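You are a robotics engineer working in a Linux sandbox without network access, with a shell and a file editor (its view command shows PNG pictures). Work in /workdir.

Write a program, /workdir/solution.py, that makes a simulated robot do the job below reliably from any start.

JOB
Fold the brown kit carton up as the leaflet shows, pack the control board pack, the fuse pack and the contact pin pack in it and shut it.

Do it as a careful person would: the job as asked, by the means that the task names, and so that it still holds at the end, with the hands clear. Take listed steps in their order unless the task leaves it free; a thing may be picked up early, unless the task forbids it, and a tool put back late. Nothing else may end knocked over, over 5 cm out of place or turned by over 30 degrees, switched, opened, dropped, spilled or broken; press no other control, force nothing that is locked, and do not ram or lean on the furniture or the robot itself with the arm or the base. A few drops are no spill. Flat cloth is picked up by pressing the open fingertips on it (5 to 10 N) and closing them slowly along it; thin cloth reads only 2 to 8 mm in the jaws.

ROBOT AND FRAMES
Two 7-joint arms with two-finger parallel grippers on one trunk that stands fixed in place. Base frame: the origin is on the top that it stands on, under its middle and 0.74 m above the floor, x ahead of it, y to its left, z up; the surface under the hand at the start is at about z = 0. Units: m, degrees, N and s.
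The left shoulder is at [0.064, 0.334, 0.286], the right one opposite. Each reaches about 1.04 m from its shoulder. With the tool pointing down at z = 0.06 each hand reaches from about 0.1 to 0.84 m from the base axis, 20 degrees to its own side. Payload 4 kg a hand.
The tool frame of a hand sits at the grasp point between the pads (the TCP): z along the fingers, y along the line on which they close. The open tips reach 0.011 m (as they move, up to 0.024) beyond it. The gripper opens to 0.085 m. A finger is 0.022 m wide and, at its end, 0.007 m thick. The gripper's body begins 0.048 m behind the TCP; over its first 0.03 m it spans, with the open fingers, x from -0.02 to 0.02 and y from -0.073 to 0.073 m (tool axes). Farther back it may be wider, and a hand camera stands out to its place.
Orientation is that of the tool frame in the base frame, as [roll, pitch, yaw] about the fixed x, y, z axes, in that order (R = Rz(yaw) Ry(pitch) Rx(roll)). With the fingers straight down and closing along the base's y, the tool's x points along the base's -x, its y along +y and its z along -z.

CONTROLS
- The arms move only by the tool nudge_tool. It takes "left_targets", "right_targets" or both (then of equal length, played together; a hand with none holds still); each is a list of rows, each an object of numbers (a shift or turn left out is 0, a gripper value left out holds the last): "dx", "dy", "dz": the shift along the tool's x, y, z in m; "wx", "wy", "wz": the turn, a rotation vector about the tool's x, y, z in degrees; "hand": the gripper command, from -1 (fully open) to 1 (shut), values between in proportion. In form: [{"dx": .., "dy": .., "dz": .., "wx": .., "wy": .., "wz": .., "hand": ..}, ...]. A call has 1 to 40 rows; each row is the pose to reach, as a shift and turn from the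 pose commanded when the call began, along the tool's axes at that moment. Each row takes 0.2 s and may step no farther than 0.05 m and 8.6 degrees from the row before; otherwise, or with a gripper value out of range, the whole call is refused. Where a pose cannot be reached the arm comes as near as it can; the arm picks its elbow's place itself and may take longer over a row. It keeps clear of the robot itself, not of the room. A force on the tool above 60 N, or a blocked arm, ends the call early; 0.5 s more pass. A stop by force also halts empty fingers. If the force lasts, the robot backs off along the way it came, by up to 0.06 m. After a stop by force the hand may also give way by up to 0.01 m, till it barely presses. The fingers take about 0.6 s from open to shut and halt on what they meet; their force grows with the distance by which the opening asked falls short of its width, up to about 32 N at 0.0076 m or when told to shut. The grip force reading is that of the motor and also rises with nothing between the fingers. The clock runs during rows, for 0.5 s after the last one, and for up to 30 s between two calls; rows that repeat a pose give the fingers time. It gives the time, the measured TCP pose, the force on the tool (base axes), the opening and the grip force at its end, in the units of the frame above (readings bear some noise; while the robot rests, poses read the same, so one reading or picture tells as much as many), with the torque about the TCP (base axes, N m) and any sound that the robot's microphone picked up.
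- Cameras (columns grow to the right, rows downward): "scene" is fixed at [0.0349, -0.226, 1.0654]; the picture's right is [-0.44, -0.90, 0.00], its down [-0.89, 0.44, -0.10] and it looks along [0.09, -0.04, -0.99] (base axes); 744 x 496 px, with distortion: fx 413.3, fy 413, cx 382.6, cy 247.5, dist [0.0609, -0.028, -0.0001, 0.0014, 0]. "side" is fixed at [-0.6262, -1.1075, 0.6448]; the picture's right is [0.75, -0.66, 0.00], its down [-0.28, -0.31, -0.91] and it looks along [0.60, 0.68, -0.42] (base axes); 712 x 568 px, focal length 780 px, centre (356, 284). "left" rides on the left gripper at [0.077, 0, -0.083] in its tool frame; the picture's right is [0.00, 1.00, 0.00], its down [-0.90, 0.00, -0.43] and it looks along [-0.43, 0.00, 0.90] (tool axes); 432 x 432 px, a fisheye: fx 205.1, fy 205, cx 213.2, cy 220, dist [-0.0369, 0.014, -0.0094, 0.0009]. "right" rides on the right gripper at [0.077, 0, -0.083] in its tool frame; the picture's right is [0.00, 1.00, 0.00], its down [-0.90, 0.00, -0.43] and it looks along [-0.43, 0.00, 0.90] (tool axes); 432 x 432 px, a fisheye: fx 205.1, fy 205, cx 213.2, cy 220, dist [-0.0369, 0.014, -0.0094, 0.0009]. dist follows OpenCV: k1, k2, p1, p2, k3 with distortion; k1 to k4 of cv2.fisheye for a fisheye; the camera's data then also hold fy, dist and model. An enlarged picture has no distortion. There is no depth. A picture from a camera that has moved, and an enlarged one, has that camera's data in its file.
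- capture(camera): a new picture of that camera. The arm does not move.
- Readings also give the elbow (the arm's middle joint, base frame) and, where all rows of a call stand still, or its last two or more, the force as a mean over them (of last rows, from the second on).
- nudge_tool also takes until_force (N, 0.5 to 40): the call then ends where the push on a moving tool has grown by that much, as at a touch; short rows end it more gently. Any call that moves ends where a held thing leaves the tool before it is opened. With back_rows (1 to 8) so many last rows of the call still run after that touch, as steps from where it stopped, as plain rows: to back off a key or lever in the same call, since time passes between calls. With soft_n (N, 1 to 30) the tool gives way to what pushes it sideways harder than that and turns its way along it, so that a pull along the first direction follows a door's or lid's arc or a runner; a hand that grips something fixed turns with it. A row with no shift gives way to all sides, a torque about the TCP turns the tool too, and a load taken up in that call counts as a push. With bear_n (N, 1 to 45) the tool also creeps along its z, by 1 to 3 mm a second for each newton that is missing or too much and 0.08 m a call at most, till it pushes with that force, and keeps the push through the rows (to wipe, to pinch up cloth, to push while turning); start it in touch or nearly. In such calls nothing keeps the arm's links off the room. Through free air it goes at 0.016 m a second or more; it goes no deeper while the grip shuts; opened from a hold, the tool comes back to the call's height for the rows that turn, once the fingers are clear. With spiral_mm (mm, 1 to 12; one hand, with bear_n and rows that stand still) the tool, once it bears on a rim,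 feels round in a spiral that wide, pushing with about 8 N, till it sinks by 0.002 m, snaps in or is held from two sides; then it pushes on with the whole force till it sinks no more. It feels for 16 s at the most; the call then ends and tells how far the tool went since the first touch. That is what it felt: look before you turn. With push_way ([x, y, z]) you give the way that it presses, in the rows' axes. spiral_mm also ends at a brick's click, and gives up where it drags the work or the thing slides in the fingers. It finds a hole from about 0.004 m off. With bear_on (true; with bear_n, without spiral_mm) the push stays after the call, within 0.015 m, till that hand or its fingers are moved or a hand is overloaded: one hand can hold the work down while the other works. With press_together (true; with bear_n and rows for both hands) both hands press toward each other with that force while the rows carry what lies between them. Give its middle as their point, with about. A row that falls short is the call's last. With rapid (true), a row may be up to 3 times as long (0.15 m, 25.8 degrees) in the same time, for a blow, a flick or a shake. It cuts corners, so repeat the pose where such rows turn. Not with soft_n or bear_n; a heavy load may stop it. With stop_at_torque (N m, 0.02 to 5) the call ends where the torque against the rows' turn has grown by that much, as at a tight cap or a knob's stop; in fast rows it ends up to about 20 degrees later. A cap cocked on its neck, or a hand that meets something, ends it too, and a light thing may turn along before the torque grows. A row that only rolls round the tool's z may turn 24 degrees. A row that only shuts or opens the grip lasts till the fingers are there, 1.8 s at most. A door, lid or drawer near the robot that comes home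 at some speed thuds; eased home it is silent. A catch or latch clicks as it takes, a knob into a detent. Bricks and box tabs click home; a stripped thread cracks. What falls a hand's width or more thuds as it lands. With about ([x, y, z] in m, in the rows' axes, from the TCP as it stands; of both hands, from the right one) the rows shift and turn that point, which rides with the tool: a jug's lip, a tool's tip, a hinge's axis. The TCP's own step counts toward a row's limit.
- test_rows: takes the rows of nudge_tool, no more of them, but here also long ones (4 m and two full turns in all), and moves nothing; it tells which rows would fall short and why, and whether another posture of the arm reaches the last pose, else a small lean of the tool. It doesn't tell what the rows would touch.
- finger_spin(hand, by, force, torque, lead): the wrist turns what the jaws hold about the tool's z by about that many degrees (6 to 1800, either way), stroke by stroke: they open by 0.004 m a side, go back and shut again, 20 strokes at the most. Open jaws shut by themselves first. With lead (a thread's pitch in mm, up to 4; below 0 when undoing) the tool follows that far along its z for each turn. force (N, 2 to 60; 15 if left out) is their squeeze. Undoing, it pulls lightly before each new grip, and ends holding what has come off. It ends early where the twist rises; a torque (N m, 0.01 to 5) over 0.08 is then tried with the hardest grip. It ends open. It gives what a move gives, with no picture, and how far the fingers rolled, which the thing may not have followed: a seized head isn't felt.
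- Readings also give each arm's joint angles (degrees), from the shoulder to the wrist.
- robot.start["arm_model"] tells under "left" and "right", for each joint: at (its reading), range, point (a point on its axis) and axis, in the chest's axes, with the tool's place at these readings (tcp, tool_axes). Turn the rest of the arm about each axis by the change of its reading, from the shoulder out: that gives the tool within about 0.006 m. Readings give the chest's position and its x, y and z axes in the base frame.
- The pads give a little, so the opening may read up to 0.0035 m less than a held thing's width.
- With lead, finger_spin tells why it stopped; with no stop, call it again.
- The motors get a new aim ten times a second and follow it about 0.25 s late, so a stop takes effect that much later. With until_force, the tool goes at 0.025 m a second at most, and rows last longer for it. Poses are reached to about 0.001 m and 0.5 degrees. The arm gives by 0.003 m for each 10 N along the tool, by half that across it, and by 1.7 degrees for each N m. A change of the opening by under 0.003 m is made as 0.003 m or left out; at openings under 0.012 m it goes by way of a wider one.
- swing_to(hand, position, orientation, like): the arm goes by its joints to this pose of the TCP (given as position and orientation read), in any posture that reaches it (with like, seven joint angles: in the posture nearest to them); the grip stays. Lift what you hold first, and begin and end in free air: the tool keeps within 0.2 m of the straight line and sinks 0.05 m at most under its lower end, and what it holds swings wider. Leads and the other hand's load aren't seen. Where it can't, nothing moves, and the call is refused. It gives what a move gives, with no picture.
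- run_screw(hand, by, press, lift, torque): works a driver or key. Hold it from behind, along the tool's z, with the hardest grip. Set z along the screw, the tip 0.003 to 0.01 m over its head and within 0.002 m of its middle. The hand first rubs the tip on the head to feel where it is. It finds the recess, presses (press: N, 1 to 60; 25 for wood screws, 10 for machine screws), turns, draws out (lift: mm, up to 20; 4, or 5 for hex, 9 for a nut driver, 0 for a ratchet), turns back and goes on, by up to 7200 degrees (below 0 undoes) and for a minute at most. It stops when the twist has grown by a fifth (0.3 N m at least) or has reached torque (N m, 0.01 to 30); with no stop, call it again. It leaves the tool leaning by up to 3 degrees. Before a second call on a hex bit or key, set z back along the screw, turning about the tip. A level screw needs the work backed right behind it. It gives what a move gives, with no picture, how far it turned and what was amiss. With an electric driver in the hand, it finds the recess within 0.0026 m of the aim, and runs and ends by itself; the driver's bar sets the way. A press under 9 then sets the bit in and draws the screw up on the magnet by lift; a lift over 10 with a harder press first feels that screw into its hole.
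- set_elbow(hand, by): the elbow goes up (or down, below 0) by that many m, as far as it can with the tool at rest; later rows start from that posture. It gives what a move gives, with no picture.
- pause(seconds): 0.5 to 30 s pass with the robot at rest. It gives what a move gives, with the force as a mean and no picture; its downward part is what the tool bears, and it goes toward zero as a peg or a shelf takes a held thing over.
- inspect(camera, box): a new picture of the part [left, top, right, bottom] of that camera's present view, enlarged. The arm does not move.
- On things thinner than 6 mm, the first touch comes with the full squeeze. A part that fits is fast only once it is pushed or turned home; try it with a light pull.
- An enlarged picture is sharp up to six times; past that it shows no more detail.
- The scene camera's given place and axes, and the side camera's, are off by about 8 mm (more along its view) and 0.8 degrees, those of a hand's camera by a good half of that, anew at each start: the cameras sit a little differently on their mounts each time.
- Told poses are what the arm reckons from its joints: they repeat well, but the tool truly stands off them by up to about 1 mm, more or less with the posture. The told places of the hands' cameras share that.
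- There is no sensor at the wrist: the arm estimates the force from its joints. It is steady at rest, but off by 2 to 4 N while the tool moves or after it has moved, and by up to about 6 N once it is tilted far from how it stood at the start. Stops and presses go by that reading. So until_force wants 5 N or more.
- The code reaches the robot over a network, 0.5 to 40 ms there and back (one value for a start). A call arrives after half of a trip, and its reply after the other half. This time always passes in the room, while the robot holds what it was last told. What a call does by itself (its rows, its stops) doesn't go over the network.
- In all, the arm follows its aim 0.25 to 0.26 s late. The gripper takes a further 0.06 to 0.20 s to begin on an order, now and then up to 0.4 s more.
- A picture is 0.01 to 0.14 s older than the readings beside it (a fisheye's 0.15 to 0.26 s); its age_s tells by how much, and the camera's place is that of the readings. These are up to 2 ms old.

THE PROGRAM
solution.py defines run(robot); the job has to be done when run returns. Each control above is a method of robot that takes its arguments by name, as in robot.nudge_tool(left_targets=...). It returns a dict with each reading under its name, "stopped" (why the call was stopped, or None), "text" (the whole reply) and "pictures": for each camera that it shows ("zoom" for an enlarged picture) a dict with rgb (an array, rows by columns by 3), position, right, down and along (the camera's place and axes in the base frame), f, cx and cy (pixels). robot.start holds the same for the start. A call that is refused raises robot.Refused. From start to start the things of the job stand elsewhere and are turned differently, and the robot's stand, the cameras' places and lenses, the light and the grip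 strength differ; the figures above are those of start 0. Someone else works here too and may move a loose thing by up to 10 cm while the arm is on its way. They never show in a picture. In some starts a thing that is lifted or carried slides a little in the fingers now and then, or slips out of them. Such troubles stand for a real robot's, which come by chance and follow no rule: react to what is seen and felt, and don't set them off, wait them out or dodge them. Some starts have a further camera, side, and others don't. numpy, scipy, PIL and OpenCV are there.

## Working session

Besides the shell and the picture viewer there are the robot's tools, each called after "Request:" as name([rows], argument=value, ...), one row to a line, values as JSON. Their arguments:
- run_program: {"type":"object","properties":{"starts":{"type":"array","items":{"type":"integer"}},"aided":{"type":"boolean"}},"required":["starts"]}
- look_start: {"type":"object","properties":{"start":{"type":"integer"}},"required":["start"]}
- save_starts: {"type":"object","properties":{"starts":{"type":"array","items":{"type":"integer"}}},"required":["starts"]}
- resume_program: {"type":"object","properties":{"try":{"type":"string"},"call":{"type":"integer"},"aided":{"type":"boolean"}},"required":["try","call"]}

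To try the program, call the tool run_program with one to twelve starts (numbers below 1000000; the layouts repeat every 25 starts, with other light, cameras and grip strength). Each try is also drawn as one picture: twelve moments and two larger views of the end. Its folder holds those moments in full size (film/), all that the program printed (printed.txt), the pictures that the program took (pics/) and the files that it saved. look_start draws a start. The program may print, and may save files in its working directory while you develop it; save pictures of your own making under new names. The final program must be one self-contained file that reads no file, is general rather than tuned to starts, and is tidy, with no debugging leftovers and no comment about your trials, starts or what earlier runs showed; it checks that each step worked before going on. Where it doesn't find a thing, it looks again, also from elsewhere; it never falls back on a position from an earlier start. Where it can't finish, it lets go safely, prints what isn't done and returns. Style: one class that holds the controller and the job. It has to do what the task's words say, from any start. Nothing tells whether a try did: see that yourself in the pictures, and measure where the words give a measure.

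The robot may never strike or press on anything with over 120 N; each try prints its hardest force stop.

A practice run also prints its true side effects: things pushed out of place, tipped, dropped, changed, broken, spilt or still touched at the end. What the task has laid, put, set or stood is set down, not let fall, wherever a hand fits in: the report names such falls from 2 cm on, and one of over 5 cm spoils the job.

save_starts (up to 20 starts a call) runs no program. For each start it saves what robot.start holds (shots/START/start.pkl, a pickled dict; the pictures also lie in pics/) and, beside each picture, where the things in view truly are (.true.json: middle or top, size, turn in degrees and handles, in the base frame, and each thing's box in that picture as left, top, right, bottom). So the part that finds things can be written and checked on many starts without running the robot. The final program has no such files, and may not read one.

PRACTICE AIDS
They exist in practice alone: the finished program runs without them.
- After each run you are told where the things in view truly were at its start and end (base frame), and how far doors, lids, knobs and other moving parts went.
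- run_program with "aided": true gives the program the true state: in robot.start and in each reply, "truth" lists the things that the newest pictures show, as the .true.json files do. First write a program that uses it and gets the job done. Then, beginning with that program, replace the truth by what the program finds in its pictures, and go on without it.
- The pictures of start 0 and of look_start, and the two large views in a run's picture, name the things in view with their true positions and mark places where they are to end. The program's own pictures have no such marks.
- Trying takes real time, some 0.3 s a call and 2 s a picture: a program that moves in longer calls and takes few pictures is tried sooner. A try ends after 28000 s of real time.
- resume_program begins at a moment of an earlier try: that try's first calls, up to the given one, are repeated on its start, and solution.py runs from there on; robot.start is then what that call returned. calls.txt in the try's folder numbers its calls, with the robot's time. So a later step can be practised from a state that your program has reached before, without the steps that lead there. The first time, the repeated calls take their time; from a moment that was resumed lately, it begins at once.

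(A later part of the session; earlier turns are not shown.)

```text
truly, parts that move: brown kit carton right front ear turns from 90 (shut) to 0 (open) degrees: -0 at the start, -54.9 to 145.5 on the way, 89.6 at the end; brown kit carton right side turns from 90 (shut) to 0 (open) degrees: 0 at the start, 0 to 153.7 on the way, 89.4 at the end; brown kit carton inner wall turns from 90 (shut) to 0 (open) degrees: 0 at the start, 0 to 124.2 on the way, 95 at the end; brown kit carton wall top turns from 90 (shut) to 0 (open) degrees: -0 at the start, -0 to 89.9 on the way, 84.1 at the end; brown kit carton front wall turns from 90 (shut) to 0 (open) degrees: -0 at the start, -0.8 to 90.5 on the way, 89.4 at the end; brown kit carton right lid wing turns from 90 (shut) to 0 (open) degrees: 0 at the start, 0 to 161.7 on the way, 90 at the end; brown kit carton right back ear turns from 90 (shut) to 0 (open) degrees: 0 at the start, -54.9 to 145.4 on the way, 89.4 at the end; brown kit carton lid flap turns from 90 (shut) to 0 (open) degrees: 0 at the start, 0 to 105 on the way, 85.8 at the end

start 227: the program ran to its end; ended at 1207 s after 725 calls; force stops 0; side effects: none; picture: runs/088_start227/film.png
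truly, at the start (base frame, m): brown kit carton middle [0.137, -0.155, 0.002], turned 174.0 degrees; control board pack middle [0.081, -0.558, 0.01], turned 154.0 degrees; brown kit carton inside top [0.137, -0.157, 0.003], turned 174.0 degrees; fuse pack middle [0.184, -0.591, 0.009], turned 45.0 degrees; contact pin pack middle [0.139, 0.141, 0.009], turned -156.0 degrees; leaflet middle [0.431, -0.336, 0.133], turned -94.0 degrees; brown kit carton left front ear middle [0.262, -0.065, 0.002], turned to -0.0 degrees (shut 90.0, open 0.0); brown kit carton left side middle [0.252, -0.167, 0.002], turned to 0.0 degrees (shut 90.0, open 0.0); brown kit carton left back ear middle [0.242, -0.266, 0.002], turned to 0.0 degrees (shut 90.0, open 0.0); tape dispenser middle [0.53, -0.73, 0.036], turned -80.0 degrees; brown kit carton front wall middle [0.147, -0.055, 0.002], turned to -0.0 degrees (shut 90.0, open 0.0); brown kit carton wall top middle [0.149, -0.028, 0.002], turned to -0.0 degrees (shut 90.0, open 0.0); brown kit carton inner wall middle [0.152, -0.001, 0.002], turned to 0.0 degrees (shut 90.0, open 0.0); clipboard middle [0.46, 0.23, 0.009], turned -87.0 degrees
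truly, at the end (base frame, m): brown kit carton middle [0.24, -0.115, 0.002], turned -177.0 degrees; control board pack middle [0.205, -0.104, 0.013], turned -87.0 degrees; brown kit carton inside top [0.24, -0.117, 0.003], turned -177.0 degrees; fuse pack middle [0.277, -0.157, 0.012], turned -176.0 degrees; contact pin pack middle [0.278, -0.093, 0.012], turned 93.0 degrees; leaflet middle [0.428, -0.331, 0.133], turned -92.0 degrees; brown kit carton left side middle [0.332, -0.11, 0.026], turned to 89.4 degrees (shut 90.0, open 0.0); brown kit carton left lid wing middle [0.327, -0.115, 0.029], turned to 89.2 degrees (shut 90.0, open 0.0); brown kit carton left back ear middle [0.308, -0.185, 0.026], turned to 89.4 degrees (shut 90.0, open 0.0); brown kit carton wall top middle [0.236, -0.041, 0.05], turned to 88.8 degrees (shut 90.0, open 0.0); brown kit carton lid middle [0.24, -0.122, 0.048], turned to 93.9 degrees (shut 90.0, open 0.0); brown kit carton back wall middle [0.244, -0.192, 0.026], turned to 87.5 degrees (shut 90.0, open 0.0); brown kit carton lid flap middle [0.237, -0.05, 0.027], turned to 85.8 degrees (shut 90.0, open 0.0); brown kit carton inner wall middle [0.236, -0.045, 0.026], turned to 90.4 degrees (shut 90.0, open 0.0); brown kit carton front wall middle [0.236, -0.038, 0.026], turned to 89.4 degrees (shut 90.0, open 0.0); brown kit carton right back ear middle [0.179, -0.192, 0.026], turned to 89.4 degrees (shut 90.0, open 0.0)
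truly, parts that move: brown kit carton left front ear turns from 90 (shut) to 0 (open) degrees: -0 at the start, -54.6 to 144.3 on the way, 89.6 at the end; brown kit carton left side turns from 90 (shut) to 0 (open) degrees: 0 at the start, 0 to 153.6 on the way, 89.4 at the end; brown kit carton left back ear turns from 90 (shut) to 0 (open) degrees: 0 at the start, -54.6 to 145.7 on the way, 89.4 at the end; brown kit carton front wall turns from 90 (shut) to 0 (open) degrees: -0 at the start, -0.5 to 90.6 on the way, 89.4 at the end; brown kit carton wall top turns from 90 (shut) to 0 (open) degrees: -0 at the start, -0.7 to 90.9 on the way, 88.8 at the end; brown kit carton inner wall turns from 90 (shut) to 0 (open) degrees: 0 at the start, 0 to 118.7 on the way, 90.4 at the end; brown kit carton lid flap turns from 90 (shut) to 0 (open) degrees: 0 at the start, 0 to 104.6 on the way, 85.8 at the end; brown kit carton back wall turns from 90 (shut) to 0 (open) degrees: -0 at the start, -3.7 to 90.5 on the way, 87.5 at the end

start 228: the program ran to its end; ended at 1284 s after 730 calls; force stops 0; side effects: none; picture: runs/088_start228/film.png
truly, at the start (base frame, m): brown kit carton middle [0.081, 0.158, 0.002], turned -11.0 degrees; control board pack middle [0.25, 0.544, 0.01], turned 97.0 degrees; brown kit carton inside top [0.082, 0.159, 0.003], turned -11.0 degrees; fuse pack middle [0.115, 0.582, 0.009], turned 85.0 degrees; contact pin pack middle [0.217, -0.206, 0.009], turned 161.0 degrees; brown kit carton right front ear middle [0.175, 0.035, 0.002], turned to -0.0 degrees (shut 90.0, open 0.0); brown kit carton right side middle [0.195, 0.135, 0.002], turned to 0.0 degrees (shut 90.0, open 0.0); brown kit carton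 right back ear middle [0.214, 0.233, 0.002], turned to 0.0 degrees (shut 90.0, open 0.0); brown kit carton front wall middle [0.062, 0.059, 0.002], turned to -0.0 degrees (shut 90.0, open 0.0); brown kit carton wall top middle [0.056, 0.032, 0.002], turned to -0.0 degrees (shut 90.0, open 0.0); brown kit carton inner wall middle [0.051, 0.005, 0.002], turned to 0.0 degrees (shut 90.0, open 0.0); brown kit carton right lid wing middle [0.223, 0.333, 0.002], turned to 0.0 degrees (shut 90.0, open 0.0); brown kit carton back wall middle [0.101, 0.256, 0.002], turned to -0.0 degrees (shut 90.0, open 0.0); brown kit carton lid flap middle [0.137, 0.439, 0.002], turned to 0.0 degrees (shut 90.0, open 0.0)
truly, at the end (base frame, m): brown kit carton middle [0.245, 0.157, 0.002], turned -2.0 degrees; control board pack middle [0.211, 0.146, 0.013], turned -92.0 degrees; brown kit carton inside top [0.245, 0.159, 0.003], turned -2.0 degrees; fuse pack middle [0.281, 0.201, 0.012], turned -1.0 degrees; contact pin pack middle [0.282, 0.137, 0.012], turned 88.0 degrees; brown kit carton wall top middle [0.243, 0.083, 0.05], turned to 88.5 degrees (shut 90.0, open 0.0); brown kit carton lid middle [0.245, 0.164, 0.048], turned to 93.8 degrees (shut 90.0, open 0.0); brown kit carton front wall middle [0.243, 0.08, 0.026], turned to 89.4 degrees (shut 90.0, open 0.0); brown kit carton right front ear middle [0.306, 0.082, 0.026], turned to 89.6 degrees (shut 90.0, open 0.0); brown kit carton inner wall middle [0.243, 0.087, 0.026], turned to 90.6 degrees (shut 90.0, open 0.0); brown kit carton lid flap middle [0.243, 0.092, 0.027], turned to 85.9 degrees (shut 90.0, open 0.0); brown kit carton back wall middle [0.247, 0.234, 0.026], turned to 87.5 degrees (shut 90.0, open 0.0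); brown kit carton right back ear middle [0.312, 0.228, 0.026], turned to 89.4 degrees (shut 90.0, open 0.0); brown kit carton right lid wing middle [0.332, 0.159, 0.03], turned to 89.6 degrees (shut 90.0, open 0.0); brown kit carton right side middle [0.337, 0.154, 0.026], turned to 89.4 degrees (shut 90.0, open 0.0); brown kit carton left back ear middle [0.183, 0.232, 0.026], turned to 89.4 degrees (shut 90.0, open 0.0)
truly, parts that move: brown kit carton right front ear turns from 90 (shut) to 0 (open) degrees: -0 at the start, -36.5 to 145.4 on the way, 89.6 at the end; brown kit carton right side turns from 90 (shut) to 0 (open) degrees: 0 at the start, 0 to 148.8 on the way, 89.4 at the end; brown kit carton right back ear turns from 90 (shut) to 0 (open) degrees: 0 at the start, -36.4 to 144.4 on the way, 89.4 at the end; brown kit carton front wall turns from 90 (shut) to 0 (open) degrees: -0 at the start, -0.5 to 90.6 on the way, 89.4 at the end; brown kit carton wall top turns from 90 (shut) to 0 (open) degrees: -0 at the start, -0 to 90 on the way, 88.5 at the end; brown kit carton inner wall turns from 90 (shut) to 0 (open) degrees: 0 at the start, 0 to 114.6 on the way, 90.6 at the end; brown kit carton right lid wing turns from 90 (shut) to 0 (open) degrees: 0 at the start, 0 to 163.1 on the way, 89.6 at the end; brown kit carton back wall turns from 90 (shut) to 0 (open) degrees: -0 at the start, -4.5 to 90.5 on the way, 87.5 at the end

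start 229: the program ran to its end; ended at 1293 s after 765 calls; force stops 0; side effects: none; picture: runs/088_start229/film.png
truly, at the start (base frame, m): brown kit carton middle [0.196, 0.115, 0.002], turned -168.0 degrees; control board pack middle [0.173, -0.288, 0.01], turned 99.0 degrees; brown kit carton inside top [0.196, 0.114, 0.003], turned -168.0 degrees; fuse pack middle [0.02, -0.162, 0.009], turned -122.0 degrees; contact pin pack middle [0.188, 0.455, 0.009], turned 101.0 degrees; leaflet middle [0.468, 0.193, 0.133], turned -94.0 degrees; brown kit carton left lid wing middle [0.341, -0.057, 0.002], turned to 0.0 degrees (shut 90.0, open 0.0); brown kit carton left front ear middle [0.287, 0.24, 0.002], turned to -0.0 degrees (shut 90.0, open 0.0); brown kit carton left back ear middle [0.33, 0.042, 0.002], turned to 0.0 degrees (shut 90.0, open 0.0); clipboard middle [0.46, 0.63, 0.009], turned -87.0 degrees; brown kit carton lid middle [0.238, -0.076, 0.002], turned to 0.0 degrees (shut 90.0, open 0.0); brown kit carton back wall middle [0.218, 0.017, 0.002], turned to -0.0 degrees (shut 90.0, open 0.0); brown kit carton lid flap middle [0.257, -0.165, 0.002], turned to 0.0 degrees (shut 90.0, open 0.0); brown kit carton left side middle [0.309, 0.14, 0.002], turned to 0.0 degrees (shut 90.0, open 0.0); brown kit carton right lid wing middle [0.136, -0.102, 0.002], turned to 0.0 degrees (shut 90.0, open 0.0); brown kit carton inner wall middle [0.163, 0.267, 0.002], turned to 0.0 degrees (shut 90.0, open 0.0)
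truly, at the end (base frame, m): brown kit carton middle [0.242, -0.157, 0.002], turned -179.0 degrees; control board pack middle [0.208, -0.146, 0.013], turned 91.0 degrees; brown kit carton inside top [0.242, -0.159, 0.003], turned -179.0 degrees; fuse pack middle [0.277, -0.202, 0.012], turned -179.0 degrees; contact pin pack middle [0.279, -0.137, 0.012], turned -89.0 degrees; brown kit carton wall top middle [0.24, -0.083, 0.05], turned to 88.6 degrees (shut 90.0, open 0.0); brown kit carton lid middle [0.242, -0.164, 0.048], turned to 94.0 degrees (shut 90.0, open 0.0); brown kit carton front wall middle [0.24, -0.08, 0.026], turned to 89.4 degrees (shut 90.0, open 0.0); brown kit carton back wall middle [0.243, -0.234, 0.026], turned to 87.5 degrees (shut 90.0, open 0.0); brown kit carton left front ear middle [0.303, -0.082, 0.026], turned to 89.6 degrees (shut 90.0, open 0.0); brown kit carton inner wall middle [0.24, -0.087, 0.026], turned to 90.5 degrees (shut 90.0, open 0.0); brown kit carton lid flap middle [0.241, -0.092, 0.026], turned to 85.6 degrees (shut 90.0, open 0.0); brown kit carton left back ear middle [0.308, -0.229, 0.026], turned to 89.5 degrees (shut 90.0, open 0.0); brown kit carton left lid wing middle [0.329, -0.16, 0.029], turned to 90.1 degrees (shut 90.0, open 0.0); brown kit carton right back ear middle [0.178, -0.231, 0.026], turned to 89.5 degrees (shut 90.0, open 0.0); brown kit carton left side middle [0.333, -0.155, 0.026], turned to 89.5 degrees (shut 90.0, open 0.0)
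truly, parts that move: brown kit carton left lid wing turns from 90 (shut) to 0 (open) degrees: 0 at the start, 0 to 163.2 on the way, 90.1 at the end; brown kit carton left front ear turns from 90 (shut) to 0 (open) degrees: -0 at the start, -59.2 to 145 on the way, 89.6 at the end; brown kit carton left back ear turns from 90 (shut) to 0 (open) degrees: 0 at the start, -59.1 to 145.8 on the way, 89.5 at the end; brown kit carton lid turns from 90 (shut) to 0 (open) degrees: 0 at the start, -0.6 to 94 on the way, 94 at the end; brown kit carton back wall turns from 90 (shut) to 0 (open) degrees: -0 at the start, -6.1 to 90.6 on the way, 87.5 at the end; brown kit carton lid flap turns from 90 (shut) to 0 (open) degrees: 0 at the start, 0 to 104.7 on the way, 85.6 at the end; brown kit carton left side turns from 90 (shut) to 0 (open) degrees: 0 at the start, 0 to 154.9 on the way, 89.5 at the end; brown kit carton right lid wing turns from 90 (shut) to 0 (open) degrees: 0 at the start, 0 to 162.9 on the way, 95.4 at the end

start 230: the program ran to its end; ended at 1125 s after 645 calls; force stops 0; side effects: none; picture: runs/088_start230/film.png
truly, at the start (base frame, m): brown kit carton middle [0.224, -0.134, 0.002], turned -3.0 degrees; control board pack middle [0.197, 0.263, 0.01], turned 39.0 degrees; brown kit carton inside top [0.224, -0.132, 0.003], turned -3.0 degrees; fuse pack middle [0.318, 0.268, 0.009], turned -61.0 degrees; contact pin pack middle [0.278, -0.442, 0.009], turned 5.0 degrees; brown kit carton right front ear middle [0.333, -0.243, 0.002], turned to -0.0 degrees (shut 90.0, open 0.0); brown kit carton right lid wing middle [0.34, 0.059, 0.002], turned to 0.0 degrees (shut 90.0, open 0.0); brown kit carton right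 side middle [0.339, -0.14, 0.002], turned to 0.0 degrees (shut 90.0, open 0.0); brown kit carton right back ear middle [0.344, -0.04, 0.002], turned to 0.0 degrees (shut 90.0, open 0.0); brown kit carton lid flap middle [0.239, 0.153, 0.002], turned to 0.0 degrees (shut 90.0, open 0.0); brown kit carton wall top middle [0.217, -0.262, 0.002], turned to -0.0 degrees (shut 90.0, open 0.0); brown kit carton inner wall middle [0.215, -0.289, 0.002], turned to 0.0 degrees (shut 90.0, open 0.0); brown kit carton front wall middle [0.218, -0.235, 0.002], turned to -0.0 degrees (shut 90.0, open 0.0); brown kit carton lid middle [0.234, 0.062, 0.002], turned to 0.0 degrees (shut 90.0, open 0.0); brown kit carton back wall middle [0.229, -0.033, 0.002], turned to -0.0 degrees (shut 90.0, open 0.0); brown kit carton left lid wing middle [0.129, 0.071, 0.002], turned to 0.0 degrees (shut 90.0, open 0.0)
truly, at the end (base frame, m): brown kit carton middle [0.242, 0.153, 0.002], turned -3.0 degrees; control board pack middle [0.206, 0.14, 0.013], turned 87.0 degrees; brown kit carton inside top [0.242, 0.154, 0.003], turned -3.0 degrees; fuse pack middle [0.276, 0.196, 0.012], turned -2.0 degrees; contact pin pack middle [0.277, 0.129, 0.012], turned 87.0 degrees; brown kit carton wall top middle [0.238, 0.079, 0.05], turned to 88.4 degrees (shut 90.0, open 0.0); brown kit carton lid middle [0.242, 0.16, 0.047], turned to 94.1 degrees (shut 90.0, open 0.0); brown kit carton front wall middle [0.238, 0.076, 0.026], turned to 89.4 degrees (shut 90.0, open 0.0); brown kit carton right front ear middle [0.3, 0.076, 0.026], turned to 89.6 degrees (shut 90.0, open 0.0); brown kit carton back wall middle [0.246, 0.23, 0.026], turned to 87.5 degrees (shut 90.0, open 0.0); brown kit carton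 inner wall middle [0.238, 0.083, 0.026], turned to 90.8 degrees (shut 90.0, open 0.0); brown kit carton lid flap middle [0.238, 0.087, 0.026], turned to 85.5 degrees (shut 90.0, open 0.0); brown kit carton right back ear middle [0.31, 0.222, 0.026], turned to 89.5 degrees (shut 90.0, open 0.0); brown kit carton right lid wing middle [0.329, 0.152, 0.029], turned to 88.9 degrees (shut 90.0, open 0.0); brown kit carton right side middle [0.333, 0.148, 0.026], turned to 89.5 degrees (shut 90.0, open 0.0); brown kit carton left back ear middle [0.181, 0.229, 0.026], turned to 89.5 degrees (shut 90.0, open 0.0)
truly, parts that move: brown kit carton right front ear turns from 90 (shut) to 0 (open) degrees: -0 at the start, -54.4 to 146.2 on the way, 89.6 at the end; brown kit carton right lid wing turns from 90 (shut) to 0 (open) degrees: 0 at the start, 0 to 161.4 on the way, 88.9 at the end; brown kit carton right side turns from 90 (shut) to 0 (open) degrees: 0 at the start, 0 to 153.5 on the way, 89.5 at the end; brown kit carton right back ear turns from 90 (shut) to 0 (open) degrees: 0 at the start, -54.4 to 145.8 on the way, 89.5 at the end; brown kit carton lid flap turns from 90 (shut) to 0 (open) degrees: 0 at the start, 0 to 104.1 on the way, 85.5 at the end; brown kit carton wall top turns from 90 (shut) to 0 (open) degrees: -0 at the start, -0.4 to 90 on the way, 88.4 at the end; brown kit carton inner wall turns from 90 (shut) to 0 (open) degrees: 0 at the start, 0 to 125.3 on the way, 90.8 at the end; brown kit carton front wall turns from 90 (shut) to 0 (open) degrees: -0 at the start, -1 to 90.5 on the way, 89.4 at the end

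start 231: the program ran to its end; ended at 1422 s after 864 calls; force stops 1, the hardest at 60 N; side effects: none; picture: runs/088_start231/film.png
truly, at the start (base frame, m): brown kit carton middle [0.15, -0.149, 0.002], turned 171.0 degrees; control board pack middle [0.15, -0.666, 0.01], turned -56.0 degrees; brown kit carton inside top [0.15, -0.151, 0.003], turned 171.0 degrees; fuse pack middle [0.079, -0.548, 0.009], turned -89.0 degrees; contact pin pack middle [0.102, 0.176, 0.009], turned -7.0 degrees; leaflet middle [0.465, -0.23, 0.133], turned -90.0 degrees; brown kit carton left front ear middle [0.281, -0.067, 0.002], turned to -0.0 degrees (shut 90.0, open 0.0); brown kit carton lid flap middle [0.103, -0.433, 0.002], turned to 0.0 degrees (shut 90.0, open 0.0); clipboard middle [0.46, 0.23, 0.009], turned -87.0 degrees; brown kit carton left side middle [0.264, -0.168, 0.002], turned to 0.0 degrees (shut 90.0, open 0.0)
truly, at the end (base frame, m): brown kit carton middle [0.242, -0.117, 0.002], turned 179.0 degrees; control board pack middle [0.207, -0.103, 0.013], turned 89.0 degrees; brown kit carton inside top [0.242, -0.119, 0.003], turned 179.0 degrees; fuse pack middle [0.275, -0.163, 0.012], turned 0.0 degrees; contact pin pack middle [0.28, -0.096, 0.012], turned 89.0 degrees; brown kit carton wall top middle [0.243, -0.043, 0.05], turned to 87.0 degrees (shut 90.0, open 0.0); brown kit carton lid middle [0.242, -0.124, 0.048], turned to 93.8 degrees (shut 90.0, open 0.0); brown kit carton left front ear middle [0.305, -0.044, 0.026], turned to 89.6 degrees (shut 90.0, open 0.0); brown kit carton front wall middle [0.243, -0.04, 0.026], turned to 89.4 degrees (shut 90.0, open 0.0); brown kit carton inner wall middle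 [0.243, -0.047, 0.026], turned to 92.1 degrees (shut 90.0, open 0.0); brown kit carton lid flap middle [0.243, -0.052, 0.027], turned to 85.9 degrees (shut 90.0, open 0.0); brown kit carton back wall middle [0.241, -0.195, 0.026], turned to 87.5 degrees (shut 90.0, open 0.0); brown kit carton left back ear middle [0.306, -0.191, 0.026], turned to 89.5 degrees (shut 90.0, open 0.0); brown kit carton left lid wing middle [0.329, -0.122, 0.03], turned to 90.2 degrees (shut 90.0, open 0.0); brown kit carton right back ear middle [0.176, -0.19, 0.026], turned to 89.5 degrees (shut 90.0, open 0.0); brown kit carton left side middle [0.334, -0.118, 0.026], turned to 89.4 degrees (shut 90.0, open 0.0)
truly, parts that move: brown kit carton left front ear turns from 90 (shut) to 0 (open) degrees: -0 at the start, -65 to 143.4 on the way, 89.6 at the end; brown kit carton lid flap turns from 90 (shut) to 0 (open) degrees: 0 at the start, 0 to 105.9 on the way, 85.9 at the end; brown kit carton left side turns from 90 (shut) to 0 (open) degrees: 0 at the start, 0 to 156.7 on the way, 89.4 at the end; brown kit carton inner wall turns from 90 (shut) to 0 (open) degrees: 0 at the start, 0 to 121.2 on the way, 92.1 at the end; brown kit carton wall top turns from 90 (shut) to 0 (open) degrees: -0 at the start, -0 to 88.1 on the way, 87 at the end; brown kit carton front wall turns from 90 (shut) to 0 (open) degrees: -0 at the start, -4.1 to 90.6 on the way, 89.4 at the end; brown kit carton left back ear turns from 90 (shut) to 0 (open) degrees: 0 at the start, -65 to 145.8 on the way, 89.5 at the end; brown kit carton back wall turns from 90 (shut) to 0 (open) degrees: -0 at the start, -3.9 to 90.5 on the way, 87.5 at the end

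start 232: the program ran to its end; ended at 1249 s after 715 calls; force stops 0; side effects: none; picture: runs/088_start232/film.png
truly, at the start (base frame, m): brown kit carton middle [0.193, -0.024, 0.002], turned -37.0 degrees; control board pack middle [0.249, 0.299, 0.01], turned -21.0 degrees; brown kit carton inside top [0.194, -0.022, 0.003], turned -37.0 degrees; fuse pack middle [0.076, 0.202, 0.009], turned -173.0 degrees; contact pin pack middle [0.249, -0.275, 0.009], turned -34.0 degrees; brown kit carton right back ear middle [0.346, -0.014, 0.002], turned to 0.0 degrees (shut 90.0, open 0.0); brown kit carton right side middle [0.285, -0.094, 0.002], turned to 0.0 degrees (shut 90.0, open 0.0); brown kit carton right lid wing middle [0.398, 0.071, 0.002], turned to 0.0 degrees (shut 90.0, open 0.0); brown kit carton right front ear middle [0.223, -0.175, 0.002], turned to -0.0 degrees (shut 90.0, open 0.0); brown kit carton lid flap middle [0.367, 0.205, 0.002], turned to 0.0 degrees (shut 90.0, open 0.0); brown kit carton back wall middle [0.254, 0.056, 0.002], turned to -0.0 degrees (shut 90.0, open 0.0); brown kit carton lid middle [0.312, 0.132, 0.002], turned to -0.0 degrees (shut 90.0, open 0.0); brown kit carton front wall middle [0.132, -0.104, 0.002], turned to -0.0 degrees (shut 90.0, open 0.0); brown kit carton wall top middle [0.115, -0.126, 0.002], turned to -0.0 degrees (shut 90.0, open 0.0); brown kit carton left lid wing middle [0.23, 0.199, 0.002], turned to 0.0 degrees (shut 90.0, open 0.0); brown kit carton inner wall middle [0.099, -0.147, 0.002], turned to -0.0 degrees (shut 90.0, open 0.0)
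truly, at the end (base frame, m): brown kit carton middle [0.241, 0.155, 0.002], turned -2.0 degrees; control board pack middle [0.207, 0.142, 0.013], turned 89.0 degrees; brown kit carton inside top [0.241, 0.156, 0.003], turned -2.0 degrees; fuse pack middle [0.277, 0.2, 0.012], turned -2.0 degrees; contact pin pack middle [0.278, 0.135, 0.012], turned -92.0 degrees; brown kit carton wall top middle [0.239, 0.081, 0.05], turned to 87.7 degrees (shut 90.0, open 0.0); brown kit carton lid middle [0.241, 0.162, 0.048], turned to 93.9 degrees (shut 90.0, open 0.0); brown kit carton front wall middle [0.239, 0.078, 0.026], turned to 89.4 degrees (shut 90.0, open 0.0); brown kit carton right front ear middle [0.301, 0.079, 0.026], turned to 89.6 degrees (shut 90.0, open 0.0); brown kit carton back wall middle [0.244, 0.232, 0.026], turned to 87.5 degrees (shut 90.0, open 0.0); brown kit carton inner wall middle [0.239, 0.085, 0.026], turned to 91.5 degrees (shut 90.0, open 0.0); brown kit carton lid flap middle [0.239, 0.09, 0.026], turned to 85.8 degrees (shut 90.0, open 0.0); brown kit carton right back ear middle [0.308, 0.226, 0.026], turned to 89.4 degrees (shut 90.0, open 0.0); brown kit carton right lid wing middle [0.328, 0.157, 0.029], turned to 89.8 degrees (shut 90.0, open 0.0); brown kit carton right side middle [0.333, 0.152, 0.026], turned to 89.5 degrees (shut 90.0, open 0.0); brown kit carton left back ear middle [0.179, 0.23, 0.026], turned to 89.4 degrees (shut 90.0, open 0.0)
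truly, parts that move: brown kit carton right back ear turns from 90 (shut) to 0 (open) degrees: 0 at the start, -50.8 to 143.1 on the way, 89.4 at the end; brown kit carton right side turns from 90 (shut) to 0 (open) degrees: 0 at the start, 0 to 152.5 on the way, 89.5 at the end; brown kit carton right lid wing turns from 90 (shut) to 0 (open) degrees: 0 at the start, -1.4 to 160.2 on the way, 89.8 at the end; brown kit carton right front ear turns from 90 (shut) to 0 (open) degrees: -0 at the start, -50.8 to 146.7 on the way, 89.6 at the end; brown kit carton lid flap turns from 90 (shut) to 0 (open) degrees: 0 at the start, 0 to 103.7 on the way, 85.8 at the end; brown kit carton back wall turns from 90 (shut) to 0 (open) degrees: -0 at the start, -4.1 to 90.5 on the way, 87.5 at the end; brown kit carton lid turns from 90 (shut) to 0 (open) degrees: -0 at the start, -0.5 to 93.9 on the way, 93.9 at the end; brown kit carton front wall turns from 90 (shut) to 0 (open) degrees: -0 at the start, -1 to 90.6 on the way, 89.4 at the end

start 233: the program ran to its end; ended at 1353 s after 800 calls; force stops 0; side effects: none; picture: runs/088_start233/film.png
truly, at the start (base frame, m): brown kit carton middle [0.102, -0.155, 0.002], turned -174.0 degrees; control board pack middle [0.27, -0.574, 0.01], turned 112.0 degrees; brown kit carton inside top [0.102, -0.157, 0.003], turned -174.0 degrees; fuse pack middle [0.046, -0.641, 0.009], turned -130.0 degrees; contact pin pack middle [0.229, 0.116, 0.009], turned 93.0 degrees; leaflet middle [0.386, -0.165, 0.133], turned -77.0 degrees; brown kit carton left lid wing middle [0.228, -0.343, 0.002], turned to 0.0 degrees (shut 90.0, open 0.0); brown kit carton left front ear middle [0.206, -0.041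, 0.002], turned to -0.0 degrees (shut 90.0, open 0.0); brown kit carton left side middle [0.217, -0.143, 0.002], turned to 0.0 degrees (shut 90.0, open 0.0); tape dispenser middle [0.53, -0.73, 0.036], turned -80.0 degrees; brown kit carton left back ear middle [0.227, -0.243, 0.002], turned to 0.0 degrees (shut 90.0, open 0.0); brown kit carton lid flap middle [0.132, -0.441, 0.002], turned to 0.0 degrees (shut 90.0, open 0.0); brown kit carton lid middle [0.123, -0.351, 0.002], turned to 0.0 degrees (shut 90.0, open 0.0); brown kit carton front wall middle [0.091, -0.055, 0.002], turned to -0.0 degrees (shut 90.0, open 0.0); brown kit carton wall top middle [0.089, -0.028, 0.002], turned to -0.0 degrees (shut 90.0, open 0.0); brown kit carton inner wall middle [0.086, -0.001, 0.002], turned to 0.0 degrees (shut 90.0, open 0.0)
truly, at the end (base frame, m): brown kit carton middle [0.173, -0.124, 0.002], turned -170.0 degrees; control board pack middle [0.136, -0.119, 0.013], turned -80.0 degrees; brown kit carton inside top [0.173, -0.126, 0.003], turned -170.0 degrees; fuse pack middle [0.215, -0.169, 0.012], turned 10.0 degrees; contact pin pack middle [0.206, -0.099, 0.012], turned 100.0 degrees; leaflet middle [0.402, -0.163, 0.133], turned -78.0 degrees; clipboard middle [0.461, 0.234, 0.009], turned -88.0 degrees; brown kit carton lid middle [0.174, -0.131, 0.046], turned to 95.0 degrees (shut 90.0, open 0.0); brown kit carton left back ear middle [0.249, -0.185, 0.026], turned to 89.4 degrees (shut 90.0, open 0.0); brown kit carton left lid wing middle [0.259, -0.114, 0.028], turned to 89.8 degrees (shut 90.0, open 0.0); brown kit carton back wall middle [0.186, -0.201, 0.026], turned to 87.5 degrees (shut 90.0, open 0.0); brown kit carton left side middle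 [0.263, -0.108, 0.026], turned to 89.7 degrees (shut 90.0, open 0.0); brown kit carton left front ear middle [0.221, -0.041, 0.026], turned to 89.6 degrees (shut 90.0, open 0.0); brown kit carton wall top middle [0.159, -0.052, 0.049], turned to 91.4 degrees (shut 90.0, open 0.0); brown kit carton right back ear middle [0.122, -0.208, 0.026], turned to 89.4 degrees (shut 90.0, open 0.0); brown kit carton lid flap middle [0.161, -0.06, 0.024], turned to 84.6 degrees (shut 90.0, open 0.0)
truly, parts that move: brown kit carton left lid wing turns from 90 (shut) to 0 (open) degrees: 0 at the start, 0 to 161.6 on the way, 89.8 at the end; brown kit carton left front ear turns from 90 (shut) to 0 (open) degrees: -0 at the start, -52.9 to 143.3 on the way, 89.6 at the end; brown kit carton left side turns from 90 (shut) to 0 (open) degrees: 0 at the start, 0 to 153.1 on the way, 89.7 at the end; brown kit carton left back ear turns from 90 (shut) to 0 (open) degrees: 0 at the start, -52.9 to 144.5 on the way, 89.4 at the end; brown kit carton lid flap turns from 90 (shut) to 0 (open) degrees: 0 at the start, 0 to 102.7 on the way, 84.6 at the end; brown kit carton lid turns from 90 (shut) to 0 (open) degrees: 0 at the start, -0.5 to 95 on the way, 95 at the end; brown kit carton front wall turns from 90 (shut) to 0 (open) degrees: -0 at the start, -0.6 to 90.6 on the way, 89.4 at the end; brown kit carton wall top turns from 90 (shut) to 0 (open) degrees: -0 at the start, -0.8 to 93 on the way, 91.4 at the end

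start 234: the program ran to its end; ended at 1212 s after 695 calls; force stops 0; side effects: none; picture: runs/088_start234/film.png
truly, at the start (base frame, m): brown kit carton middle [0.247, -0.14, 0.002], turned 1.0 degrees; control board pack middle [0.272, 0.276, 0.01], turned 76.0 degrees; brown kit carton inside top [0.247, -0.138, 0.003], turned 1.0 degrees; fuse pack middle [0.078, 0.138, 0.009], turned -92.0 degrees; contact pin pack middle [0.254, -0.38, 0.009], turned -10.0 degrees; brown kit carton right lid wing middle [0.348, 0.062, 0.002], turned to 0.0 degrees (shut 90.0, open 0.0); brown kit carton right back ear middle [0.36, -0.037, 0.002], turned to 0.0 degrees (shut 90.0, open 0.0); brown kit carton right front ear middle [0.365, -0.24, 0.002], turned to -0.0 degrees (shut 90.0, open 0.0); brown kit carton lid middle [0.242, 0.056, 0.002], turned to 0.0 degrees (shut 90.0, open 0.0); brown kit carton lid flap middle [0.24, 0.147, 0.002], turned to 0.0 degrees (shut 90.0, open 0.0); brown kit carton back wall middle [0.245, -0.039, 0.002], turned to -0.0 degrees (shut 90.0, open 0.0); brown kit carton right side middle [0.363, -0.137, 0.002], turned to 0.0 degrees (shut 90.0, open 0.0); brown kit carton inner wall middle [0.251, -0.295, 0.002], turned to 0.0 degrees (shut 90.0, open 0.0); brown kit carton wall top middle [0.25, -0.268, 0.002], turned to -0.0 degrees (shut 90.0, open 0.0); brown kit carton front wall middle [0.25, -0.241, 0.002], turned to -0.0 degrees (shut 90.0, open 0.0); brown kit carton left lid wing middle [0.137, 0.057, 0.002], turned to 0.0 degrees (shut 90.0, open 0.0)
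truly, at the end (base frame, m): brown kit carton middle [0.241, 0.156, 0.002], turned 0.0 degrees; control board pack middle [0.205, 0.143, 0.013], turned 90.0 degrees; brown kit carton inside top [0.241, 0.158, 0.003], turned 0.0 degrees; fuse pack middle [0.274, 0.202, 0.012], turned -179.0 degrees; contact pin pack middle [0.278, 0.136, 0.012], turned 90.0 degrees; brown kit carton wall top middle [0.241, 0.083, 0.05], turned to 88.6 degrees (shut 90.0, open 0.0); brown kit carton lid middle [0.241, 0.163, 0.048], turned to 93.7 degrees (shut 90.0, open 0.0); brown kit carton front wall middle [0.241, 0.079, 0.026], turned to 89.4 degrees (shut 90.0, open 0.0); brown kit carton back wall middle [0.24, 0.234, 0.026], turned to 87.5 degrees (shut 90.0, open 0.0); brown kit carton right front ear middle [0.303, 0.083, 0.026], turned to 89.6 degrees (shut 90.0, open 0.0); brown kit carton inner wall middle [0.241, 0.086, 0.026], turned to 90.6 degrees (shut 90.0, open 0.0); brown kit carton lid flap middle [0.241, 0.091, 0.027], turned to 86.0 degrees (shut 90.0, open 0.0); brown kit carton right back ear middle [0.305, 0.23, 0.026], turned to 89.4 degrees (shut 90.0, open 0.0); brown kit carton right lid wing middle [0.328, 0.161, 0.03], turned to 90.3 degrees (shut 90.0, open 0.0); brown kit carton left back ear middle [0.176, 0.229, 0.026], turned to 89.4 degrees (shut 90.0, open 0.0); brown kit carton right side middle [0.332, 0.156, 0.026], turned to 89.4 degrees (shut 90.0, open 0.0)
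truly, parts that move: brown kit carton right lid wing turns from 90 (shut) to 0 (open) degrees: 0 at the start, 0 to 164.8 on the way, 90.3 at the end; brown kit carton right back ear turns from 90 (shut) to 0 (open) degrees: 0 at the start, -44.1 to 145.8 on the way, 89.4 at the end; brown kit carton right front ear turns from 90 (shut) to 0 (open) degrees: -0 at the start, -44.1 to 144.2 on the way, 89.6 at the end; brown kit carton lid turns from 90 (shut) to 0 (open) degrees: 0 at the start, -0.5 to 93.7 on the way, 93.7 at the end; brown kit carton lid flap turns from 90 (shut) to 0 (open) degrees: 0 at the start, 0 to 103.6 on the way, 86 at the end; brown kit carton back wall turns from 90 (shut) to 0 (open) degrees: -0 at the start, -3.5 to 90.5 on the way, 87.5 at the end; brown kit carton right side turns from 90 (shut) to 0 (open) degrees: 0 at the start, 0 to 150.7 on the way, 89.4 at the end; brown kit carton inner wall turns from 90 (shut) to 0 (open) degrees: 0 at the start, 0 to 115.4 on the way, 90.6 at the end

start 235: the program ran to its end; ended at 1495 s after 866 calls; force stops 0; side effects: kit orders was pushed out of place; picture: runs/088_start235/film.png
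truly, at the start (base frame, m): brown kit carton middle [0.034, -0.142, 0.002], turned -177.0 degrees; control board pack middle [0.175, -0.568, 0.01], turned 13.0 degrees; brown kit carton inside top [0.034, -0.144, 0.003], turned -177.0 degrees; fuse pack middle [-0.006, -0.602, 0.009], turned -30.0 degrees; contact pin pack middle [0.001, 0.183, 0.009], turned -53.0 degrees; leaflet middle [0.33, -0.131, 0.133], turned -93.0 degrees; brown kit carton left front ear middle [0.144, -0.034, 0.002], turned to -0.0 degrees (shut 90.0, open 0.0); brown kit carton left side middle [0.149, -0.136, 0.002], turned to 0.0 degrees (shut 90.0, open 0.0); tape dispenser middle [0.43, -0.73, 0.036], turned -80.0 degrees; clipboard middle [0.36, 0.23, 0.009], turned -87.0 degrees; brown kit carton left back ear middle [0.154, -0.236, 0.002], turned to 0.0 degrees (shut 90.0, open 0.0); brown kit carton left lid wing middle [0.148, -0.336, 0.002], turned to 0.0 degrees (shut 90.0, open 0.0); brown kit carton front wall middle [0.029, -0.041, 0.002], turned to -0.0 degrees (shut 90.0, open 0.0); brown kit carton wall top middle [0.027, -0.014, 0.002], turned to -0.0 degrees (shut 90.0, open 0.0)
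truly, at the end (base frame, m): brown kit carton middle [0.108, 0.154, 0.002], turned 179.0 degrees; control board pack middle [0.073, 0.169, 0.013], turned 89.0 degrees; brown kit carton inside top [0.108, 0.152, 0.003], turned 179.0 degrees; fuse pack middle [0.139, 0.108, 0.012], turned 179.0 degrees; contact pin pack middle [0.145, 0.175, 0.012], turned 89.0 degrees; leaflet middle [0.323, -0.132, 0.133], turned -92.0 degrees; clipboard middle [0.357, 0.307, 0.009], turned -109.0 degrees; brown kit carton left side middle [0.2, 0.152, 0.026], turned to 89.7 degrees (shut 90.0, open 0.0); brown kit carton left lid wing middle [0.194, 0.148, 0.028], turned to 94.1 degrees (shut 90.0, open 0.0); brown kit carton left back ear middle [0.172, 0.079, 0.026], turned to 89.4 degrees (shut 90.0, open 0.0); brown kit carton left front ear middle [0.171, 0.226, 0.026], turned to 89.6 degrees (shut 90.0, open 0.0); brown kit carton lid middle [0.108, 0.147, 0.046], turned to 95.1 degrees (shut 90.0, open 0.0); brown kit carton wall top middle [0.109, 0.227, 0.05], turned to 86.8 degrees (shut 90.0, open 0.0); brown kit carton inner wall middle [0.109, 0.223, 0.026], turned to 92.4 degrees (shut 90.0, open 0.0); brown kit carton lid flap middle [0.109, 0.219, 0.023], turned to 84.6 degrees (shut 90.0, open 0.0); brown kit carton front wall middle [0.109, 0.23, 0.026], turned to 89.4 degrees (shut 90.0, open 0.0)
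truly, parts that move: brown kit carton left front ear turns from 90 (shut) to 0 (open) degrees: -0 at the start, -61.2 to 143.2 on the way, 89.6 at the end; brown kit carton left side turns from 90 (shut) to 0 (open) degrees: 0 at the start, 0 to 155.5 on the way, 89.7 at the end; brown kit carton left back ear turns from 90 (shut) to 0 (open) degrees: 0 at the start, -61.1 to 144.7 on the way, 89.4 at the end; brown kit carton left lid wing turns from 90 (shut) to 0 (open) degrees: 0 at the start, 0 to 160.8 on the way, 94.1 at the end; brown kit carton front wall turns from 90 (shut) to 0 (open) degrees: -0 at the start, -0.2 to 90.5 on the way, 89.4 at the end; brown kit carton wall top turns from 90 (shut) to 0 (open) degrees: -0 at the start, -0.8 to 88.8 on the way, 86.8 at the end; brown kit carton inner wall turns from 90 (shut) to 0 (open) degrees: 0 at the start, 0 to 120.2 on the way, 92.4 at the end; brown kit carton back wall turns from 90 (shut) to 0 (open) degrees: -0 at the start, -3.5 to 90.5 on the way, 87.5 at the end
```

```bash
cd /workdir; cmp solution.py /tmp/sol_087.py && echo same; wc -l solution.py; ls -dt */ | head; ls -d */*088* 2>/dev/null | head -30; find . -maxdepth 3 -name '*088*' | head -30
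```

```text
same
2086 solution.py
runs/
__pycache__/
dev/
shots/
pics/
start0/
runs/088_start224
runs/088_start225
runs/088_start226
runs/088_start227
runs/088_start228
runs/088_start229
runs/088_start230
runs/088_start231
runs/088_start232
runs/088_start233
runs/088_start234
runs/088_start235
./runs/088_start228
./runs/088_start229
./runs/088_start235
./runs/088_start233
./runs/088_start230
./runs/088_start226
./runs/088_start234
./runs/088_start227
./runs/088_start232
./runs/088_start224
./runs/088_start225
./runs/088_start231
```

```bash
cd /workdir/runs; for s in 225 235; do echo == $s; ls 088_start$s; ls 088_start$s/film; cat 088_start$s/printed.txt | tail -30; done
```

```text
== 225
calls.txt
film
film.png
pics
printed.txt
solution.py
00_0s.png
01_80s.png
02_150s.png
03_306s.png
04_471s.png
05_803s.png
06_991s.png
07_1254s.png
08_1368s.png
09_1513s.png
10_1587s.png
11_1697s.png
Stopped, since the carton is not to be seen as it should be. Not done: folding the rim, folding the flap, folding the near wing, folding the far wing, folding the back, making room to shut the carton, packing the control board pack, packing the fuse pack, packing the contact pin pack, shutting the carton, setting the carton clear.
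== 235
calls.txt
film
film.png
pics
printed.txt
solution.py
00_0s.png
01_47s.png
02_102s.png
03_167s.png
04_241s.png
05_373s.png
06_582s.png
07_721s.png
08_890s.png
09_1105s.png
10_1296s.png
11_1495s.png
```

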